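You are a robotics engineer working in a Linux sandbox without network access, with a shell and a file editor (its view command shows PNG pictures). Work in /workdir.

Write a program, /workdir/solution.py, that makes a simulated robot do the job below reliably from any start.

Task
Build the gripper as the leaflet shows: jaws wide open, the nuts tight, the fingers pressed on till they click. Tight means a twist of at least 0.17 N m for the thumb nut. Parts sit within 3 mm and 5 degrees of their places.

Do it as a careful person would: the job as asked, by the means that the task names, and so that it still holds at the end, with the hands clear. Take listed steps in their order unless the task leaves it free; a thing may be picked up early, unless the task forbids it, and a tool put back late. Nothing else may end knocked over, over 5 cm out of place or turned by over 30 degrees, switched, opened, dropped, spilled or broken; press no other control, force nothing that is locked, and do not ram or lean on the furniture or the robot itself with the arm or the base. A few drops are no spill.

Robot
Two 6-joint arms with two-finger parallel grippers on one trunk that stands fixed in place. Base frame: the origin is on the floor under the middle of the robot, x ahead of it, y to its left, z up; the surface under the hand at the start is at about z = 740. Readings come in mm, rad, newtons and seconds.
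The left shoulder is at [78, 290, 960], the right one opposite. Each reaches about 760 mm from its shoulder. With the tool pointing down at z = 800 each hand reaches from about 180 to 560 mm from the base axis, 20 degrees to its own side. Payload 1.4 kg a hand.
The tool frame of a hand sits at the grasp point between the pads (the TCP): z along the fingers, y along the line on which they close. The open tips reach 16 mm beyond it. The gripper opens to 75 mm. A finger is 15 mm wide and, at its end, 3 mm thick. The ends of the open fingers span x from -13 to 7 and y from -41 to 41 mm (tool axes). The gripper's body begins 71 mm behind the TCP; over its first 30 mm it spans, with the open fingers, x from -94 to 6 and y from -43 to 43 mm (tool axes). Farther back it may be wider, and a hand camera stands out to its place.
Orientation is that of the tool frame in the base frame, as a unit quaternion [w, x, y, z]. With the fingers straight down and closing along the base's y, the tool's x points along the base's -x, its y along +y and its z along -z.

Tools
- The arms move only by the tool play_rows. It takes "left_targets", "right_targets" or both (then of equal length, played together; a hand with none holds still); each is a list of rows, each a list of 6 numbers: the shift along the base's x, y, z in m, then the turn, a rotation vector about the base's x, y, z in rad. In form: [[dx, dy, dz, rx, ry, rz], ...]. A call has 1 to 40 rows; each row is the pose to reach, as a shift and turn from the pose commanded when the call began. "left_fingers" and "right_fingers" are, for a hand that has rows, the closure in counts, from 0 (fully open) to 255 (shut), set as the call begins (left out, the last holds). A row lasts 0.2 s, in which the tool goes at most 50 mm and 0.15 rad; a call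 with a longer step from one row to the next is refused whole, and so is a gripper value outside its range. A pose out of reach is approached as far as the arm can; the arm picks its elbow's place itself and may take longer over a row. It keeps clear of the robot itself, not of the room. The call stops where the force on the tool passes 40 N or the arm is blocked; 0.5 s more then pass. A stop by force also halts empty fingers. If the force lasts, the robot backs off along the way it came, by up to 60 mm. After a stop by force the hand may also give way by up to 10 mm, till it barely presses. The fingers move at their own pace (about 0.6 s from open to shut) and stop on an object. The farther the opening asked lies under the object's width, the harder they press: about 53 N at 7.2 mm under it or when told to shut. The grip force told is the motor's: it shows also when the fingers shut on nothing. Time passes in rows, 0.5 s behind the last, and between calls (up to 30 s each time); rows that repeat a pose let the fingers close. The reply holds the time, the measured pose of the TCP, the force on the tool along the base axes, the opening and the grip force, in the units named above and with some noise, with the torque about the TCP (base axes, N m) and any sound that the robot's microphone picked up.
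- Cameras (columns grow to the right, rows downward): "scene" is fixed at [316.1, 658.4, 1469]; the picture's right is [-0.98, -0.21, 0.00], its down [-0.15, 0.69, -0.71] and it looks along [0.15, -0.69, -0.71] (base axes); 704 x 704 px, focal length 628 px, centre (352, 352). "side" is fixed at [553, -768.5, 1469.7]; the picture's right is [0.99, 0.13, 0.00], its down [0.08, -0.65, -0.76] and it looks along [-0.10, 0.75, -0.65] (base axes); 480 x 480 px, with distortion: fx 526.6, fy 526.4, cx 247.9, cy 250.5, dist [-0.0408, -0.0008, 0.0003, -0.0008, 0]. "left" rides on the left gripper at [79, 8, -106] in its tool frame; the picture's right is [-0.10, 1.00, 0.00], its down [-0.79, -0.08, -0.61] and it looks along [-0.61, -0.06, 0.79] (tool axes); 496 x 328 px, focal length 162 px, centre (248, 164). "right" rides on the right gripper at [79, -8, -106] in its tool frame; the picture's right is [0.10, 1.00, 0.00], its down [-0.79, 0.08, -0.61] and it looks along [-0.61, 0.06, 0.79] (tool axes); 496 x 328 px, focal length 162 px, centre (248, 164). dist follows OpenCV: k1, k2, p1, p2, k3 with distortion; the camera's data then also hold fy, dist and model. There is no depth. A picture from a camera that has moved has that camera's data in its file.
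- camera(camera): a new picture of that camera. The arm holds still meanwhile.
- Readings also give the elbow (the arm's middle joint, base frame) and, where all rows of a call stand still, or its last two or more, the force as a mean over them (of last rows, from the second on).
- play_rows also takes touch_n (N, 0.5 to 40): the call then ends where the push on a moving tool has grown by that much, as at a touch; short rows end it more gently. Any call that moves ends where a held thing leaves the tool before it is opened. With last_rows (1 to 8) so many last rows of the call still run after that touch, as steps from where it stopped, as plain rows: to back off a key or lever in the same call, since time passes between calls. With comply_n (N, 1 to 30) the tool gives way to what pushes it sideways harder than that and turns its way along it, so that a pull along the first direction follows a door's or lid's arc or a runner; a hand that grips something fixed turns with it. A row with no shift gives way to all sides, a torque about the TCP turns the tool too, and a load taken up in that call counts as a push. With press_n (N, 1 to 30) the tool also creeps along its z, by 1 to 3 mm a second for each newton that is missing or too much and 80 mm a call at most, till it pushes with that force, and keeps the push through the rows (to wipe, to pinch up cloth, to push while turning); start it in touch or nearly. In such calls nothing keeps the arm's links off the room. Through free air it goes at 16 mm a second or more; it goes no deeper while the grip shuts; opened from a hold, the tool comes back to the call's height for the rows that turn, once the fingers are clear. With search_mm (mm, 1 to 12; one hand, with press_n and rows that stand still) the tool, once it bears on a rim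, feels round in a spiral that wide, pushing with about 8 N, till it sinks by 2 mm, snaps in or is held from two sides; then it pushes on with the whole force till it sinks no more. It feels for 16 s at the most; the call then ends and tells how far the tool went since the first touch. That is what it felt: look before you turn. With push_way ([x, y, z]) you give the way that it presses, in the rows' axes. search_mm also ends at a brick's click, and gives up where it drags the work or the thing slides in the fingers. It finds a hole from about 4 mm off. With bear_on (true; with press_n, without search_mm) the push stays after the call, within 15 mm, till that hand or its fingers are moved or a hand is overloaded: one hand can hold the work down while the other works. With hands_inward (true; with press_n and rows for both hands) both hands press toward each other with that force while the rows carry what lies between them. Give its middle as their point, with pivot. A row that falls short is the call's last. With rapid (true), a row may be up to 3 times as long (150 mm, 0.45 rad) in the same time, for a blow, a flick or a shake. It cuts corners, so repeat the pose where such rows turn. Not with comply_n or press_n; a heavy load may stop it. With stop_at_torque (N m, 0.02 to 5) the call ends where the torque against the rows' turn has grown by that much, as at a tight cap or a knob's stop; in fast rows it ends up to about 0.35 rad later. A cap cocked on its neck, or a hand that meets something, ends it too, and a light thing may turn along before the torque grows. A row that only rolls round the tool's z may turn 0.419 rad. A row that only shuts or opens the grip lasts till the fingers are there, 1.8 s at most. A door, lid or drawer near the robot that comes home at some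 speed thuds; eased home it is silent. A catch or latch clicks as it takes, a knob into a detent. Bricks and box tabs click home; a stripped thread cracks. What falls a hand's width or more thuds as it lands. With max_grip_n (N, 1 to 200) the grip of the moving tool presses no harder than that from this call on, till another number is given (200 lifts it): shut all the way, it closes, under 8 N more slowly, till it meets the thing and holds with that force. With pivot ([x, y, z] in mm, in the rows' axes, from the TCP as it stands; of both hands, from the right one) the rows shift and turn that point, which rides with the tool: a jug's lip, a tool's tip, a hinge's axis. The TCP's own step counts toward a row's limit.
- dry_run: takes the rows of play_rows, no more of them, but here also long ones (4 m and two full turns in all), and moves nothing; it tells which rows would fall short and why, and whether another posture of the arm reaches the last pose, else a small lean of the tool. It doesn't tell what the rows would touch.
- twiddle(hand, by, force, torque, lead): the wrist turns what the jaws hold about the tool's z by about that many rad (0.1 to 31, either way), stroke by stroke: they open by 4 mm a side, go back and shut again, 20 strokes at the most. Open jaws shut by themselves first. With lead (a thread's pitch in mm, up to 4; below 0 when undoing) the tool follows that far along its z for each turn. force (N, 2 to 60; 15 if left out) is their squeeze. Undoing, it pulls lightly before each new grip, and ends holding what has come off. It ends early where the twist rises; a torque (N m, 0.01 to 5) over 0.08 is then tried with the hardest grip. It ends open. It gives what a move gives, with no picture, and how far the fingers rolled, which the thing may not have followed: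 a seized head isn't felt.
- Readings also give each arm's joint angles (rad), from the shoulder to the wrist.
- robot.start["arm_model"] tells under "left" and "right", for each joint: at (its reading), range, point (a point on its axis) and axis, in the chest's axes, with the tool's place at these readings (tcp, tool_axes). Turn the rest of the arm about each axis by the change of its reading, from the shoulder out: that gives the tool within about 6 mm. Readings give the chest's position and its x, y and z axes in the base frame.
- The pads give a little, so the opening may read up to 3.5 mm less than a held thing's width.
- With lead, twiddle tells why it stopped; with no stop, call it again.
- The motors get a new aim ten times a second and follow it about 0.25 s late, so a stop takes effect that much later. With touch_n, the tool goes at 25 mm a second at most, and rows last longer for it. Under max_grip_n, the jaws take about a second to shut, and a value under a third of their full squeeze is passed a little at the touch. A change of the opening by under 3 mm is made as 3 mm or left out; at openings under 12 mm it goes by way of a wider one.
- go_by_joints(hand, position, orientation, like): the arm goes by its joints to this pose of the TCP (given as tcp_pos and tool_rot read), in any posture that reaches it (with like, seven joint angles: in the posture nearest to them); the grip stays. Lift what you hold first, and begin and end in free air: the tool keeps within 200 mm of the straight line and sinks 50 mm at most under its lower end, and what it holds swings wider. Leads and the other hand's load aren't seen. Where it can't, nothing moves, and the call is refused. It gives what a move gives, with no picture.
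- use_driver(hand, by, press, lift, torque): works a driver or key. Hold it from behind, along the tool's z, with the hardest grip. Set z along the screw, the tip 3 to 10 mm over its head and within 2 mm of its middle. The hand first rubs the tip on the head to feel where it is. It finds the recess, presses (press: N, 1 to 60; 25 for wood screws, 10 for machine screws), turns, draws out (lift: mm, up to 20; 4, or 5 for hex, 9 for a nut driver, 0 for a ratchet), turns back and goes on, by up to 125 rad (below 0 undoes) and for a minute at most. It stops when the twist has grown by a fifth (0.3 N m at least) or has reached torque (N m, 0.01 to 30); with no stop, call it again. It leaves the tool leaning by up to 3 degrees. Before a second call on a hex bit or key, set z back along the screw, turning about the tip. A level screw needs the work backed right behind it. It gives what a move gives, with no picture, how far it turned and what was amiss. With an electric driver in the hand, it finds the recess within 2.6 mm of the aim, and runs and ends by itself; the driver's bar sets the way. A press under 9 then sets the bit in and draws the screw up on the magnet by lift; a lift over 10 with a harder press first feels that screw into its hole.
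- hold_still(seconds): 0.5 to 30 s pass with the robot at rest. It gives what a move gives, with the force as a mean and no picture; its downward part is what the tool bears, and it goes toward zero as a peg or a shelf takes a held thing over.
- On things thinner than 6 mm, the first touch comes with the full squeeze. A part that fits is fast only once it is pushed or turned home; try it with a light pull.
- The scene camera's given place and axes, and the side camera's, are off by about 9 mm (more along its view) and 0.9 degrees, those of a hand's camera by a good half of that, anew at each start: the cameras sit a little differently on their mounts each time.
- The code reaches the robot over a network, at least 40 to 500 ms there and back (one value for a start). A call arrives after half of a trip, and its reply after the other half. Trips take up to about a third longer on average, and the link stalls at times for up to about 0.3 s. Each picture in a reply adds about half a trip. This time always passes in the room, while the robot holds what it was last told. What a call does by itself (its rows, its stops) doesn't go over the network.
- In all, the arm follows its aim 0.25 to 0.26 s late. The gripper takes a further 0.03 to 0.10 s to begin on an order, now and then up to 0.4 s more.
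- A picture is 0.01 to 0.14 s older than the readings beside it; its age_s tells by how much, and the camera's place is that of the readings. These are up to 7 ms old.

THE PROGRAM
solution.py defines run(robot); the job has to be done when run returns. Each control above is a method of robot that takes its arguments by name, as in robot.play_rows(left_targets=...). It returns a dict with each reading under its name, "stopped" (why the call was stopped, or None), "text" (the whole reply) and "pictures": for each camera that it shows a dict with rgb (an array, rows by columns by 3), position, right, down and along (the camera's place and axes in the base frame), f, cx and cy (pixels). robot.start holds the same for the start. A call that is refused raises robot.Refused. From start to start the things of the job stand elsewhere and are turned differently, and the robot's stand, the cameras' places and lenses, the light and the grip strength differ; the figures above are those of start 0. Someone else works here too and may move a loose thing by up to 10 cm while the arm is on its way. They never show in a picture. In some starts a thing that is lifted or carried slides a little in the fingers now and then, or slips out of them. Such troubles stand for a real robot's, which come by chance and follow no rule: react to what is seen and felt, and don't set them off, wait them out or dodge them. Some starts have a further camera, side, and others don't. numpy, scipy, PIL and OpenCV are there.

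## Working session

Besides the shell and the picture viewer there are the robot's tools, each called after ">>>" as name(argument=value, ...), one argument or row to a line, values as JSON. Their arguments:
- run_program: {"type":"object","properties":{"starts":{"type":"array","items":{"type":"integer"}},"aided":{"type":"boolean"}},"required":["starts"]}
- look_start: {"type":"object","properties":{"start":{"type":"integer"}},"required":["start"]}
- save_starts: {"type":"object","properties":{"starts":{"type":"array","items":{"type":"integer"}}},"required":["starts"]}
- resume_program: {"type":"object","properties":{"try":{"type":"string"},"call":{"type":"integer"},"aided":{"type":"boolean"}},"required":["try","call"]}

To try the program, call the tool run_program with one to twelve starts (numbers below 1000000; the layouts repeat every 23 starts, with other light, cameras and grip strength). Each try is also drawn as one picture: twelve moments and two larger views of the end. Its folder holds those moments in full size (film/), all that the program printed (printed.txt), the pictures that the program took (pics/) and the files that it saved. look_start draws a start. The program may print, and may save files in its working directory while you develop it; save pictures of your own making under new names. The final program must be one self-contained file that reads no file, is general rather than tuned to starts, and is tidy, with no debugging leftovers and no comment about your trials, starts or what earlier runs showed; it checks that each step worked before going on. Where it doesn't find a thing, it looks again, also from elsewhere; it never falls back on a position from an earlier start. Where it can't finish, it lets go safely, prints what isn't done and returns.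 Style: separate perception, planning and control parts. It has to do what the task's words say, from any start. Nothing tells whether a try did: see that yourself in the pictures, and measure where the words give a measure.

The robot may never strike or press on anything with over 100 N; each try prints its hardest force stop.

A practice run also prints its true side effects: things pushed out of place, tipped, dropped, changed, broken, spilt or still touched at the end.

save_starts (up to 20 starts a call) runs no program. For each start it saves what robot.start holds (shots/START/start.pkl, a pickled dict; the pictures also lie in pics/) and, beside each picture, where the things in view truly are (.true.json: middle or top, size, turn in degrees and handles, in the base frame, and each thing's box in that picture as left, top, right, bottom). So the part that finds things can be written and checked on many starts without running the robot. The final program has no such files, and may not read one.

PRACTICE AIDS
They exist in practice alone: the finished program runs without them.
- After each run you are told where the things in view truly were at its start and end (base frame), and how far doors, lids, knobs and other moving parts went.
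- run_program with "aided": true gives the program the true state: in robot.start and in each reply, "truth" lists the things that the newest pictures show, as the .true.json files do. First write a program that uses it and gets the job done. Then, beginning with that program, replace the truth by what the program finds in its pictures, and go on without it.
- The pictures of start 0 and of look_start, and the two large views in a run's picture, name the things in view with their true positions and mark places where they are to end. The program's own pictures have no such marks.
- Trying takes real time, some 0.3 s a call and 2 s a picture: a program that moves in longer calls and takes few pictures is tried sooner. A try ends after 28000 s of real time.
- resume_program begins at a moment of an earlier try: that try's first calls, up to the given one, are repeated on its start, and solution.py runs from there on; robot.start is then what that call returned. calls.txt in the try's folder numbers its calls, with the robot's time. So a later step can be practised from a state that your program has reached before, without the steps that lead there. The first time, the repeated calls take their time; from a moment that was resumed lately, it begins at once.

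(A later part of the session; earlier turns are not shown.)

```bash
cd /workdir; cat src/35_kinematics.py src/40_vision.py src/45_detect.py
```

```text
# ======================================================================================
# Kinematics of one arm. `side` is 1 for the left arm and -1 for the right one.
# ======================================================================================

SIDES = {"left": 1, "right": -1}
UPPER_ARM, FOREARM, ELBOW_OFFSET, WRIST = 264.0, 245.0, 60.0, 74.0
TOOL_OFFSET = np.array([44.0, 0.0, 166.3])
JOINT_LOW = np.array([-2.5, -1.53, 0.035, -1.535, -1.53, -2.059])
JOINT_HIGH = np.array([2.5, 2.05, 3.05, 1.535, 1.53, 2.059])
TOOL_DOWN = np.diag([-1.0, 1.0, -1.0])


def shoulder(side):
    return np.array([60.0, 300.0 * side, 960.0])


def forward(side, joints):
    """The tool's pose at six joint angles."""
    swing, lift, elbow, pitch, yaw, roll = joints
    wrist = ((20, 0, 0) + rot_y(lift) @ (0, 0, UPPER_ARM) + rot_y(lift + elbow) @ (-ELBOW_OFFSET, 0, FOREARM)
             + rot_y(lift + elbow + pitch) @ (0, 0, WRIST))
    axes = rot_z(swing) @ rot_y(lift + elbow + pitch) @ rot_x(-yaw) @ rot_z(roll)
    return pose(shoulder(side) + rot_z(swing) @ wrist + axes @ TOOL_OFFSET, axes)


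def backward(side, tools):
    """The joint angles for a tool pose or an array of them; not a number where the arm is too short."""
    axes = tools[..., :3, :3]
    wrist = tools[..., :3, 3] - axes @ TOOL_OFFSET - shoulder(side)
    swing = np.arctan2(wrist[..., 1], wrist[..., 0])
    c, s = np.cos(swing)[..., None], np.sin(swing)[..., None]
    ahead, across = c * axes[..., 0, :] + s * axes[..., 1, :], c * axes[..., 1, :] - s * axes[..., 0, :]
    yaw, roll = np.arcsin(np.clip(across[..., 2], -1, 1)), np.arctan2(across[..., 0], across[..., 1])
    slope = np.arctan2(ahead[..., 2], axes[..., 2, 2]) % (2 * math.pi)
    out = np.hypot(wrist[..., 0], wrist[..., 1]) - 20 - WRIST * np.sin(slope)
    up = wrist[..., 2] - WRIST * np.cos(slope)
    forearm = math.hypot(FOREARM, ELBOW_OFFSET)
    cosine = (out ** 2 + up ** 2 - UPPER_ARM ** 2 - forearm ** 2) / (2 * UPPER_ARM * forearm)
    bend = np.arccos(np.where(np.abs(cosine) <= 1, cosine, np.nan))
    lift = np.arctan2(out, up) - np.arctan2(forearm * np.sin(bend), UPPER_ARM + forearm * np.cos(bend))
    elbow = bend + math.atan2(ELBOW_OFFSET, FOREARM)
    return np.stack([swing, lift, elbow, slope - lift - elbow, yaw, roll], -1)


def leeway(joints):
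    """How far the joints are from their nearest limit, the stretched elbow included; negative if out of reach."""
    room = np.minimum(joints - np.maximum(JOINT_LOW, (-9, -9, 0.3, -9, -9, -9)), JOINT_HIGH - joints).min(-1)
    return np.nan_to_num(room, nan=-1.0)


def displacement(start, end):
    """The shift and the turn, both in base axes, that lead from one pose to another."""
    return np.r_[end[:3, 3] - start[:3, 3], rot_log(end[:3, :3] @ start[:3, :3].T)]


def jacobian(side, joints):
    tool = forward(side, joints)
    return np.array([displacement(tool, forward(side, joints + step)) for step in 1e-4 * np.eye(6)]).T / 1e-4


def tool_at(side, position, tilt=0.0, roll=0.0, lean=0.0):
    """A tool pose that points down, tilted away from the shoulder, leant sideways and rolled about its own axis."""
    away = heading(np.asarray(position) - shoulder(side))
    return pose(position, rot_z(away) @ rot_x(lean) @ rot_y(-tilt) @ TOOL_DOWN @ rot_z(roll))


# ======================================================================================
# Perception, part 1: pictures, and fitting a shape's edges to them.
# ======================================================================================

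# For each coloured material: its hue, the hue's tolerance and the least saturation that tells it from table and plate.
HUES = {"green": (115, 28, 0.16), "yellow": (43, 13, 0.22), "brass": (30, 26, 0.22), "orange": (16, 14, 0.22),
        "purple": (278, 28, 0.1), "teal": (172, 22, 0.2)}
# Blur makes things look smaller than they are, by about so many pixels all round.
EDGE_BIAS, EDGE_DOUBT = -0.33, 0.15
TABLE_TINT = np.array([0.93, 1.0, 1.04], np.float32)


def camera_pose(data):
    axes = np.array([data["right"], data["down"], data["along"]], float).T
    return pose(data["position"], Rotation.from_matrix(axes).as_matrix())


class Picture:
    """One image with the pose of its camera and a mask of the pixels that the robot's own hand leaves free."""

    def __init__(self, data, camera, arm=None):
        self.rgb = data["rgb"].astype(np.float32)
        self.f, self.centre = data["f"], np.array([data["cx"], data["cy"]]) - 0.5
        self.camera, self.arm = camera, arm
        self.free = np.ones(self.rgb.shape[:2], np.uint8)
        self.hand, self._maps = [], {}
        coarse = self.rgb[::4, ::4].reshape(-1, 3) + 1
        bluish = coarse[(coarse[:, 2] > 1.01 * coarse[:, 0]) & (coarse[:, 0] > 0.7 * coarse[:, 2])
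                        & (coarse[:, 1] > coarse[:, 0]) & (coarse[:, 1] > 40)]
        table = np.median(bluish, axis=0) if len(bluish) > 200 else np.median(coarse) * TABLE_TINT
        self.balance = (TABLE_TINT / table).astype(np.float32)

    def project(self, points):
        local = apply(inverse(self.camera), points)
        return self.centre + self.f * local[..., :2] / np.maximum(local[..., 2:], 1e-3)

    def rays(self, pixels):
        flat = (np.asarray(pixels, float) - self.centre) / self.f
        return np.concatenate([flat, np.ones(flat.shape[:-1] + (1,))], -1) @ self.camera[:3, :3].T

    def on_plane(self, pixels, z):
        rays, eye = self.rays(pixels), self.camera[:3, 3]
        return eye + rays * ((z - eye[2]) / np.minimum(rays[..., 2:], -1e-3))

    def usable(self, pixels, border=3):
        height, width = self.free.shape
        u, v = np.clip(pixels[..., 0], -1, width), np.clip(pixels[..., 1], -1, height)
        inside = (u >= border) & (u < width - 1 - border) & (v >= border) & (v < height - 1 - border)
        return inside & (self.free[np.rint(v * inside).astype(int), np.rint(u * inside).astype(int)] > 0)

    def likeness(self, material):
        """How much each pixel looks like the material, from 0 to 1."""
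        if material not in self._maps:
            if "hsv" not in self._maps:
                self._maps["hsv"] = cv2.cvtColor(cv2.GaussianBlur(self.rgb, (0, 0), 0.5) * self.balance, cv2.COLOR_RGB2HSV)
            hue, saturation, value = cv2.split(self._maps["hsv"])
            if material in HUES:
                middle, width, pale = HUES[material]
                away = np.abs((hue - middle + 180) % 360 - 180)
                found = ramp(away, 1.3 * width, 0.7 * width) * ramp(saturation, pale, 1.9 * pale) * ramp(saturation * value, 0.04, 0.1)
            elif material == "table":
                found = ramp(value, 1.5, 1.3) * ramp(value, 0.3, 0.45) * ramp(saturation, 0.32, 0.22)
            else:
                found = ramp(value, 0.62, 0.36) * ramp(saturation * value, 0.16, 0.09)
            self._maps[material] = found.astype(np.float32)
        return self._maps[material]


def lookup(image, pixels):
    """Bilinear samples of an image at an array of pixels (rows x columns x 2)."""
    return cv2.remap(image, pixels.astype(np.float32), None, cv2.INTER_LINEAR, borderMode=cv2.BORDER_REPLICATE)


class Outline:
    """The visible edge samples of some bodies in a picture. Normals point away from the body's own material."""

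    def __init__(self, picture, bodies, others=(), creases=False):
        eye, rows, index = picture.camera[:3, 3], [], []
        for number, (shape, frame) in enumerate(bodies):
            local = shape.outline(apply(inverse(frame), eye))
            rows.append(np.c_[apply(frame, local[:, :3]), local[:, 3:6] @ frame[:3, :3].T, local[:, 6]])
            index.append(np.c_[np.full(len(local), number), np.arange(len(local))])
        rows, index = np.concatenate(rows), np.concatenate(index)
        scene = list(bodies) + list(others) + picture.hand
        keep = picture.usable(picture.project(rows[:, :3])) & (rows[:, 6] != MATERIAL["steel"])
        rows, index = rows[keep], index[keep]
        keep = cast_rays(scene, eye, rows[:, :3] - eye, 0.15)[0] > 1
        rows, index = rows[keep], index[keep]
        pixels = picture.project(rows[:, :3])
        tangents = picture.project(rows[:, :3] + 0.1 * rows[:, 3:6]) - pixels
        stretch = norm(tangents, axis=1) + 1e-9
        normals = np.c_[tangents[:, 1], -tangents[:, 0]] / stretch[:, None]
        sides = np.concatenate([pixels - 0.9 * normals, pixels + 0.9 * normals])
        _, material, facing, _ = cast_rays(scene, eye, picture.rays(sides))
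        material, facing = material.reshape(2, -1), facing.reshape(2, -1, 3)
        own, rim = rows[:, 6].astype(int), rows[:, 6] < 0
        own[rim] = material[0, rim]
        inside = material == own
        normals[inside[1] & ~inside[0]] *= -1
        beyond = np.where(inside[0], material[1], material[0])
        contour = (inside[0] != inside[1]) & ~((own == MATERIAL["dark"]) & (beyond == MATERIAL["gripper"]))
        crease = inside.all(0) & (rim | ((facing[0] * facing[1]).sum(1) < 0.6)) & (own > MATERIAL["dark"])
        plate = own == MATERIAL["plate"]
        crease |= plate & ~rim & (contour | ((facing[0] * facing[1]).sum(1) < 0.6))
        contour &= ~plate
        keep = contour | (crease & creases)
        self.points, self.pixels, self.normals = rows[keep, :3], pixels[keep], normals[keep]
        self.material, self.contour, self.index = own[keep], contour[keep], index[keep]
        self.weight = np.minimum(1, 10 * stretch[keep])

    def __len__(self):
        return len(self.points)

    def _likeness(self, picture, pixels):
        result = np.zeros(pixels.shape[:2], np.float32)
        for material in np.unique(self.material):
            rows = self.material == material
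            result[rows] = lookup(picture.likeness(MATERIALS[material]), pixels[rows])
        return result

    def shade(self, picture):
        """For each sample: how dark it is on both sides, so that an edge might not show."""
        return lookup(picture.likeness("dark"), self.pixels[:, None] + np.array([-1.5, 1.5])[:, None] * self.normals[:, None]).min(1)

    def best_shifts(self, picture, motion, reach, count):
        """The shifts, at most `reach` pixels, after which the material lies just inside the outline and not outside it.

        `motion` tells how each sample moves with a shift (samples x 2 x 2)."""
        stride = 1.0 if reach < 6 else 1.5
        steps = np.arange(-int(reach / stride), int(reach / stride) + 1) * stride
        shifts = np.stack(np.meshgrid(steps, steps), -1).reshape(-1, 2)
        moved, normals = self.pixels[:, None] + (motion @ shifts.T).transpose(0, 2, 1), self.normals[:, None]
        contrast = self._likeness(picture, moved - 1.5 * normals) - self._likeness(picture, moved + 2 * normals)
        weight = self.weight * self.contour
        score = weight @ contrast / (weight.sum() + 1e-6) - 0.04 * (shifts ** 2).sum(1) / reach ** 2
        around = cv2.dilate(np.float32(score).reshape(len(steps), -1), np.ones((3, 3))).ravel()
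        peaks = np.flatnonzero((np.float32(score) >= around) & (score >= score.max() - 0.3 * abs(score.max())))
        return shifts[peaks[np.argsort(-score[peaks])[:count]]]

    def candidates(self, picture, reach):
        """Up to three edges along each sample's normal: their offsets in pixels and their credibility."""
        offsets = np.arange(-reach - 2, reach + 2.01, 0.5)
        line = self.pixels[:, None] + offsets[None, :, None] * self.normals[:, None]
        along = np.c_[-self.normals[:, 1], self.normals[:, 0]][:, None] * 0.7
        profile = (lookup(picture.rgb, line - along) + lookup(picture.rgb, line) + lookup(picture.rgb, line + along)) / 3
        profile = (profile[:, :-2] + 2 * profile[:, 1:-1] + profile[:, 2:]) / 4
        slope = norm(profile[:, 2:] - profile[:, :-2], axis=2)
        left, middle, right = slope[:, 1:-3], slope[:, 2:-2], slope[:, 3:-1]
        like, chroma = self._likeness(picture, line), np.ptp(profile * picture.balance, axis=2) + 0.01
        inner, outer = like[:, 1:-7], like[:, 7:-1]
        farther = self._likeness(picture, line[:, 7:-1] + 1.5 * self.normals[:, None])
        bare = np.minimum(outer, np.maximum(farther, chroma[:, 6:] / chroma[:, :-6]))
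        plain = (self.material <= MATERIAL["dark"])[:, None]
        level = profile.sum(2) + 15
        darker = ramp(level[:, 6:] / level[:, :-6], 1.15, 1.7) * (0.3 + 0.7 * inner)
        fitting = np.where(plain, darker, ramp(inner - bare, 0.1, 0.6))
        fitting = np.where(self.contour[:, None], fitting, 0.5 * np.maximum(inner, outer))
        # Glare and shade can hide the colours, so from close by any edge counts a little.
        floor = 0.35 if reach <= 3 else 0.1
        score = (floor + (1 - floor) * fitting) * ramp(middle, 5, 16) * ((middle >= left) & (middle > right))
        place = offsets[4:-4] + 0.25 * (left - right) / np.minimum(left - 2 * middle + right, -1e-6)
        order = np.argsort(-score, axis=1)[:, :3]
        return np.take_along_axis(place, order, 1), np.take_along_axis(score, order, 1)


def look_at(picture, shape, frame, others):
    """The share of a body that the picture can show, and how much that share looks like the body's material."""
    corners = apply(frame, shape.corners)
    if apply(inverse(picture.camera), corners)[:, 2].min() < 20:
        return 0.0, 0.0
    eye, pixels = picture.camera[:3, 3], picture.project(corners)
    grid = np.stack(np.meshgrid(*np.linspace(pixels.min(0), pixels.max(0), 24).T), -1).reshape(-1, 2)
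    grid = grid[cast_rays([(shape, frame)], eye, picture.rays(grid), 1.0)[3] == 0]
    seen = picture.usable(grid) & (cast_rays([(shape, frame)] + list(others) + picture.hand, eye, picture.rays(grid))[3] == 0)
    if not seen.any():
        return 0.0, 0.0
    return seen.mean(), lookup(picture.likeness(shape.material), grid[seen][None]).mean()


class Fit:
    """Result of `fit_pose`: the pose, its covariance in its own axes, and the shares of the contour and of the creases that agree."""

    def __init__(self, frame, covariance, agreement=0.0, samples=0, detail=0.0):
        self.pose, self.covariance, self.agreement, self.samples, self.detail = frame, covariance, agreement, samples, detail

    def good(self, agreement=0.6, samples=12):
        return self.agreement >= agreement and self.samples >= samples


def spread(shift, turn):
    """Covariance of a pose from standard deviations in mm and degrees."""
    return np.diag(np.r_[np.ones(3) * shift, np.ones(3) * np.asarray(turn) * DEG] ** 2)


def pixel_jacobian(picture, frame, points):
    """How the pixels of points that ride on `frame` move with a twist in the frame's axes (points x 2 x 6)."""
    to_camera = inverse(picture.camera) @ frame
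    local = apply(inverse(frame), points)
    seen = apply(to_camera, local)
    shift = picture.f / seen[:, 2, None, None] * (to_camera[:2, :3] - (seen[:, :2] / seen[:, 2:])[:, :, None] * to_camera[2, :3])
    return np.concatenate([shift, np.cross(local[:, None], shift)], 2)


def refine_pose(picture, bodies, frame, start, prior, others, reaches):
    for reach in reaches:
        outline = Outline(picture, [(shape, frame @ offset) for shape, offset in bodies], others, creases=reach <= 2)
        if len(outline) < 6:
            return Fit(start, np.linalg.inv(prior)[:6, :6])
        places, scores = outline.candidates(picture, reach)
        jacobian = np.c_[np.einsum("nij,ni->nj", pixel_jacobian(picture, frame, outline.points), outline.normals), outline.contour]
        drift, step, rows = np.r_[untwist(inverse(start) @ frame), -EDGE_BIAS], np.zeros(7), np.arange(len(outline))
        trust = 4.0 / (1 + len(outline) / 350)
        for width in np.r_[np.geomspace(0.7 * reach, 0.45, 7), 0.45]:
            misses = places - (jacobian @ step)[:, None]
            votes = scores / (1 + (misses / width) ** 2) ** 2
            best = votes.argmax(1)
            weight = votes[rows, best] * outline.weight * trust
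            information = prior + jacobian.T @ (jacobian * weight[:, None])
            step = np.linalg.solve(information, jacobian.T @ (weight * places[rows, best]) - prior @ drift)
        frame = frame @ twist(step[:6])
    agrees, contour = ((np.abs(misses) < 0.8) & (scores > 0.25)).any(1), outline.contour
    counts = np.where(agrees, 1, 1 - 0.7 * outline.shade(picture))
    agreement, detail = (agrees[rows].sum() / (counts[rows].sum() + 1e-6) for rows in (contour, ~contour))
    return Fit(frame, np.linalg.inv(information)[:6, :6], agreement, contour.sum(), detail)


def fit_pose(picture, bodies, frame, covariance, others=(), search=0.0, reaches=(4, 2), tries=1):
    """Move `frame`, on which the (shape, pose) `bodies` ride, until their edges lie on the picture's.

    With `search`, the fit starts from the `tries` best places within so many pixels."""
    prior, seeds = np.linalg.inv(block_diag(covariance, EDGE_DOUBT ** 2)), [frame]
    if search:
        outline = Outline(picture, [(shape, frame @ offset) for shape, offset in bodies], others)
        if len(outline) >= 6:
            jacobian = pixel_jacobian(picture, frame, outline.points)[..., :3]
            mean = jacobian.mean(0)
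            gain = covariance[:3, :3] @ mean.T @ np.linalg.inv(mean @ covariance[:3, :3] @ mean.T + 0.25 * np.eye(2))
            seeds = [frame @ pose(gain @ shift) for shift in outline.best_shifts(picture, jacobian @ gain, search, tries)]
    return max((refine_pose(picture, bodies, seed, frame, prior, others, reaches) for seed in seeds), key=lambda fit: fit.agreement)
# ======================================================================================
# Perception, part 2: finding things in a picture without knowing where they are.
# ======================================================================================

WORK_AREA = ((165, 900), (-720, 720))
COARSEST = 2.4  # mm per pixel
# The colour by which each kind of part is spotted, and the other materials that can pass for a colour.
COLOURS = {kind: "yellow" if kind == "nut" else SHAPES[kind].material for kind in COUNTS}
LOOK_ALIKES = {"yellow": ("brass",), "orange": ("brass",), "dark": ("gripper", "steel")}


def paint(picture, bodies, corner=(0, 0), size=None):
    """An image of the bodies' materials (0 elsewhere), drawn from the lowest solid to the highest."""
    image = np.zeros(picture.free.shape if size is None else size[::-1], np.uint8)
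    solids = [(apply(frame, corners), material) for shape, frame in bodies for corners, material in shape.solids
              if apply(inverse(picture.camera) @ frame, corners)[:, 2].max() > 0]
    for corners, material in sorted(solids, key=lambda solid: solid[0][:, 2].max()):
        pixels = np.clip(picture.project(corners) - corner, -2000, 2000)
        cv2.fillConvexPoly(image, cv2.convexHull(np.rint(16 * pixels).astype(np.int32)), int(material), cv2.LINE_8, 4)
    return image


def crop(image, corner, size):
    return cv2.warpAffine(image, np.float32([[1, 0, -corner[0]], [0, 1, -corner[1]]]), tuple(int(n) for n in size), flags=cv2.INTER_NEAREST)


def slide(picture, open_area, bodies, frame, reach):
    """Slide the bodies over the table, by at most `reach` pixels, to where their colours are. Gives score and pose."""
    placed = [(shape, frame @ offset) for shape, offset in bodies]
    pixels = np.concatenate([picture.project(apply(at, shape.corners)) for shape, at in placed])
    corner = np.floor(pixels.min(0)).astype(int)
    size = np.ceil(pixels.max(0)).astype(int) - corner + 1
    if size.max() > 600:
        return -np.inf, frame
    labels = paint(picture, placed, corner, tuple(size))
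    window, score = (corner - reach, size + 2 * reach), 0
    for material in np.unique(labels[labels > MATERIAL["steel"]]):
        if material == MATERIAL["plate"]:
            votes = -0.5 * crop(picture.likeness("dark"), *window)
        else:
            votes = 2 * crop(picture.likeness(MATERIALS[material]), *window) - 1
        score = score + cv2.matchTemplate(votes * crop(open_area, *window), np.float32(labels == material), cv2.TM_CCORR)
    _, best, _, place = cv2.minMaxLoc(score)
    middle = apply(placed[0][1], placed[0][0].middle)
    moved = picture.on_plane(picture.project(middle) + place - reach, middle[2])
    return best, shifted(frame, moved - middle)


def blobs(picture, material, open_area, smallest, largest):
    """Patches of a material on the table, with an area between two bounds in square mm: (place, pixels, radius)."""
    mask = np.uint8(picture.likeness(material) * open_area > 0.5)
    count, labels, stats, centres = cv2.connectedComponentsWithStats(mask)
    found = []
    for index in 1 + np.flatnonzero(stats[1:, cv2.CC_STAT_AREA] >= 12):
        place = picture.on_plane(centres[index], TABLE_Z + 10)
        depth = apply(inverse(picture.camera), place)[2]
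        area = stats[index, cv2.CC_STAT_AREA] * (depth / picture.f) ** 2
        if smallest < area < largest and depth < COARSEST * picture.f and all(low < value < high for value, (low, high) in zip(place, WORK_AREA)):
            found.append((place, stats[index, cv2.CC_STAT_AREA], int(stats[index, 2:4].max() / 2)))
    return sorted(found, key=lambda blob: -blob[1])


def on_table(frame, shift, height, tilt, turn):
    """Covariance, in the frame's own axes, of a thing that lies on the table."""
    axes = np.kron(np.eye(2), frame[:3, :3].T)
    return axes @ spread((shift, shift, height), (tilt, tilt, turn)) @ axes.T


def stands_on_table(picture, bodies):
    """Whether the table, and not the leaflet with its drawings of the same parts, is seen around the bodies."""
    mask = np.uint8(paint(picture, bodies) > 0)
    ring = (grown(mask, 5) > grown(mask, 2)) & (picture.free > 0)
    return ring.any() and np.mean(picture.likeness("table")[ring]) > 0.45


def headings(period):
    return np.arange(0, period - 0.01, (15 if period > 1 else 7.5) * DEG) if period else [0]


def match_lying(picture, open_area, known, kinds, blob, habit):
    """The kind and the fit of the part that explains a blob best; `habit` favours the rests in which the kit is laid out."""
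    (place, pixels, radius), guesses, fits = blob, [], []
    for kind in kinds:
        for index, (lying, period) in enumerate(RESTS[kind]):
            slid = [slide(picture, open_area, [(SHAPES[kind], np.eye(4))], pose((*place[:2], 0), rot_z(turn)) @ lying, radius)
                    for turn in headings(period)]
            guesses += [(score, kind, index, frame) for score, frame in sorted(slid, key=lambda guess: -guess[0])[:2]]
    guesses.sort(key=lambda guess: -guess[0])
    for score, kind, index, frame in guesses[:6]:
        if score > max(0.2 * pixels, 0.6 * guesses[0][0]):
            doubt = on_table(frame, 6, 2.5, 0.7, 8 if RESTS[kind][index][1] else 0.01)
            fit = fit_pose(picture, [(SHAPES[kind], np.eye(4))], frame, doubt, known, reaches=(4, 3, 2))
            fits.append((fit.agreement + 0.3 * score / guesses[0][0] + habit[kind] * (index in USUAL_RESTS.get(kind, (0,))), kind, fit))
    return max(fits, key=lambda entry: entry[0])[1:] if fits else (None, None)


def find_parts(picture, known, kinds, habit):
    """The parts that the picture shows on the table besides the `known` bodies: a list of (kind, fit)."""
    found = []
    open_area = np.float32(grown(paint(picture, known + picture.hand), 2) == 0)
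    for colour in dict.fromkeys(COLOURS[kind] for kind in kinds):
        tried = []
        while patches := [blob for blob in blobs(picture, colour, open_area, 130, 2600 if colour == "dark" else 9000)
                          if all(norm(blob[0] - place) > 4 for place in tried)]:
            tried.append(patches[0][0])
            kind, fit = match_lying(picture, open_area, known, [kind for kind in kinds if COLOURS[kind] == colour], patches[0], habit)
            if fit and fit.good(0.75 if colour == "dark" else 0.55):
                body = [(SHAPES[kind], fit.pose)]
                if look_at(picture, *body[0], ())[0] > 0.7 and stands_on_table(picture, body):
                    found.append((kind, fit))
                    open_area *= grown(paint(picture, body), 2) == 0
    return found


def settle_way_up(picture, fit, others):
    """A nut's outline is much the same either way up, but seen from the side its dark bore is not at the same place."""
    def brightness(fit):
        upright = fit.pose[2, 2] > 0
        bore = [(*(radius * turn[:2, 0]), shape.high[2] * upright) for radius in (1, 2.2) for turn in turns(8)]
        return lookup(picture.rgb, picture.project(apply(fit.pose, bore))[None]).mean() * (1.2 if upright else 1)

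    shape, turned, sight = SHAPES["nut"], fit.pose @ flipped("nut"), (fit.pose - picture.camera)[:3, 3]
    if abs(sight @ turned[:3, 2]) > 0.96 * norm(sight):
        return fit
    other = fit_pose(picture, [(shape, np.eye(4))], turned, on_table(turned, 3, 2, 0.5, 0.01), others, search=6, reaches=(4, 3, 2), tries=2)
    return min(fit, other, key=brightness) if other.good() else fit


def perches(kind, terrain, eye, place):
    """Poses, level or leaning, in which a part could be borne by what lies on the line of sight to a place."""
    shape, leans = SHAPES[kind], [np.eye(3)] + [rot_exp(0.45 * turn[:3, 0]) for turn in turns(6)]
    heights = TABLE_Z + np.arange(100, -1, -2.0)
    frames = np.array([pose(eye + (place - eye) * (z - eye[2]) / (place[2] - eye[2])) for z in heights])
    for (lying, period), lean in itertools.product(RESTS[kind], leans):
        for turn in headings(period):
            frames[:, :3, :3] = lean @ rot_z(turn) @ lying[:3, :3]
            free = terrain.clearance(frames, shape.edges[::3, :3] - shape.middle, 0) > -3
            for frame in frames[:-1][free[:-1] & ~free[1:]][-2:]:
                yield frame @ pose(-shape.middle)


def find_perched(picture, known, kind, barred):
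    """Search for a part that lies on or against the `known` bodies, away from the `barred` places."""
    shape, colour, terrain, fits = SHAPES[kind], COLOURS[kind], Terrain(known), []
    alike = np.isin(paint(picture, known), [MATERIAL[name] for name in (colour, *LOOK_ALIKES.get(colour, ()))])
    open_area = np.float32(grown(np.uint8(alike) + paint(picture, picture.hand), 2) == 0)
    for place, pixels, radius in blobs(picture, colour, open_area, 100, 14000)[:4]:
        guesses = [slide(picture, open_area, [(shape, np.eye(4))], frame, radius) for frame in perches(kind, terrain, picture.camera[:3, 3], place)]
        for score, frame in sorted(guesses, key=lambda guess: -guess[0])[:10]:
            if score > 0.2 * pixels:
                fit = fit_pose(picture, [(shape, np.eye(4))], frame, on_table(frame, 5, 5, 12, 8), known, reaches=(5, 4, 3, 2, 2))
                share, likeness = look_at(picture, shape, fit.pose, known)
                afloat = abs(terrain.clearance(fit.pose[None], shape.edges[:, :3], 0)[0])
                if fit.good(0.7, 20) and share > 0.5 and likeness > 0.45 and all(gap(fit.pose, at) > 20 for at in barred):
                    fits.append((fit.agreement + 0.3 * score / pixels + 0.2 * fit.detail - afloat / 60, fit))
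    return max(fits, key=lambda entry: entry[0])[1] if fits else None


def find_palm(picture, assembly, others=(), near=None):
    """Search for the palm with the parts that are on it, near a pose or anywhere."""
    open_area = np.float32(grown(paint(picture, picture.hand), 2) == 0)
    if near is None:
        places = [place for place, _, _ in blobs(picture, "dark", open_area, 500, 3500)]
        seeds = [pose((*place[:2], TABLE_Z), rot_z(turn * DEG)) @ pose((-52, 0, 0)) for place in places for turn in range(0, 360, 12)]
        reach, doubt = 15, (3, 1)
    else:
        seeds = [raised(near, height) @ pose(rotation=rot_z(turn * DEG)) for turn in range(-42, 43, 6) for height in (-10, 10)]
        reach, doubt = 130, (12, 3.5)
    guesses = []
    for seed in seeds:
        pixels = int(min(100, reach * picture.f / norm(seed[:3, 3] - picture.camera[:3, 3])))
        guesses.append(slide(picture, open_area, assembly, seed, pixels))
    guesses.sort(key=lambda guess: -guess[0])
    fits = [fit_pose(picture, assembly, frame, on_table(frame, 10, *doubt, 6), others, search=8, reaches=(8, 6, 4, 3, 2)) for _, frame in guesses[:6]]
    return max(fits, key=lambda fit: fit.agreement * (fit.samples > 60), default=Fit(np.eye(4), None))
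```

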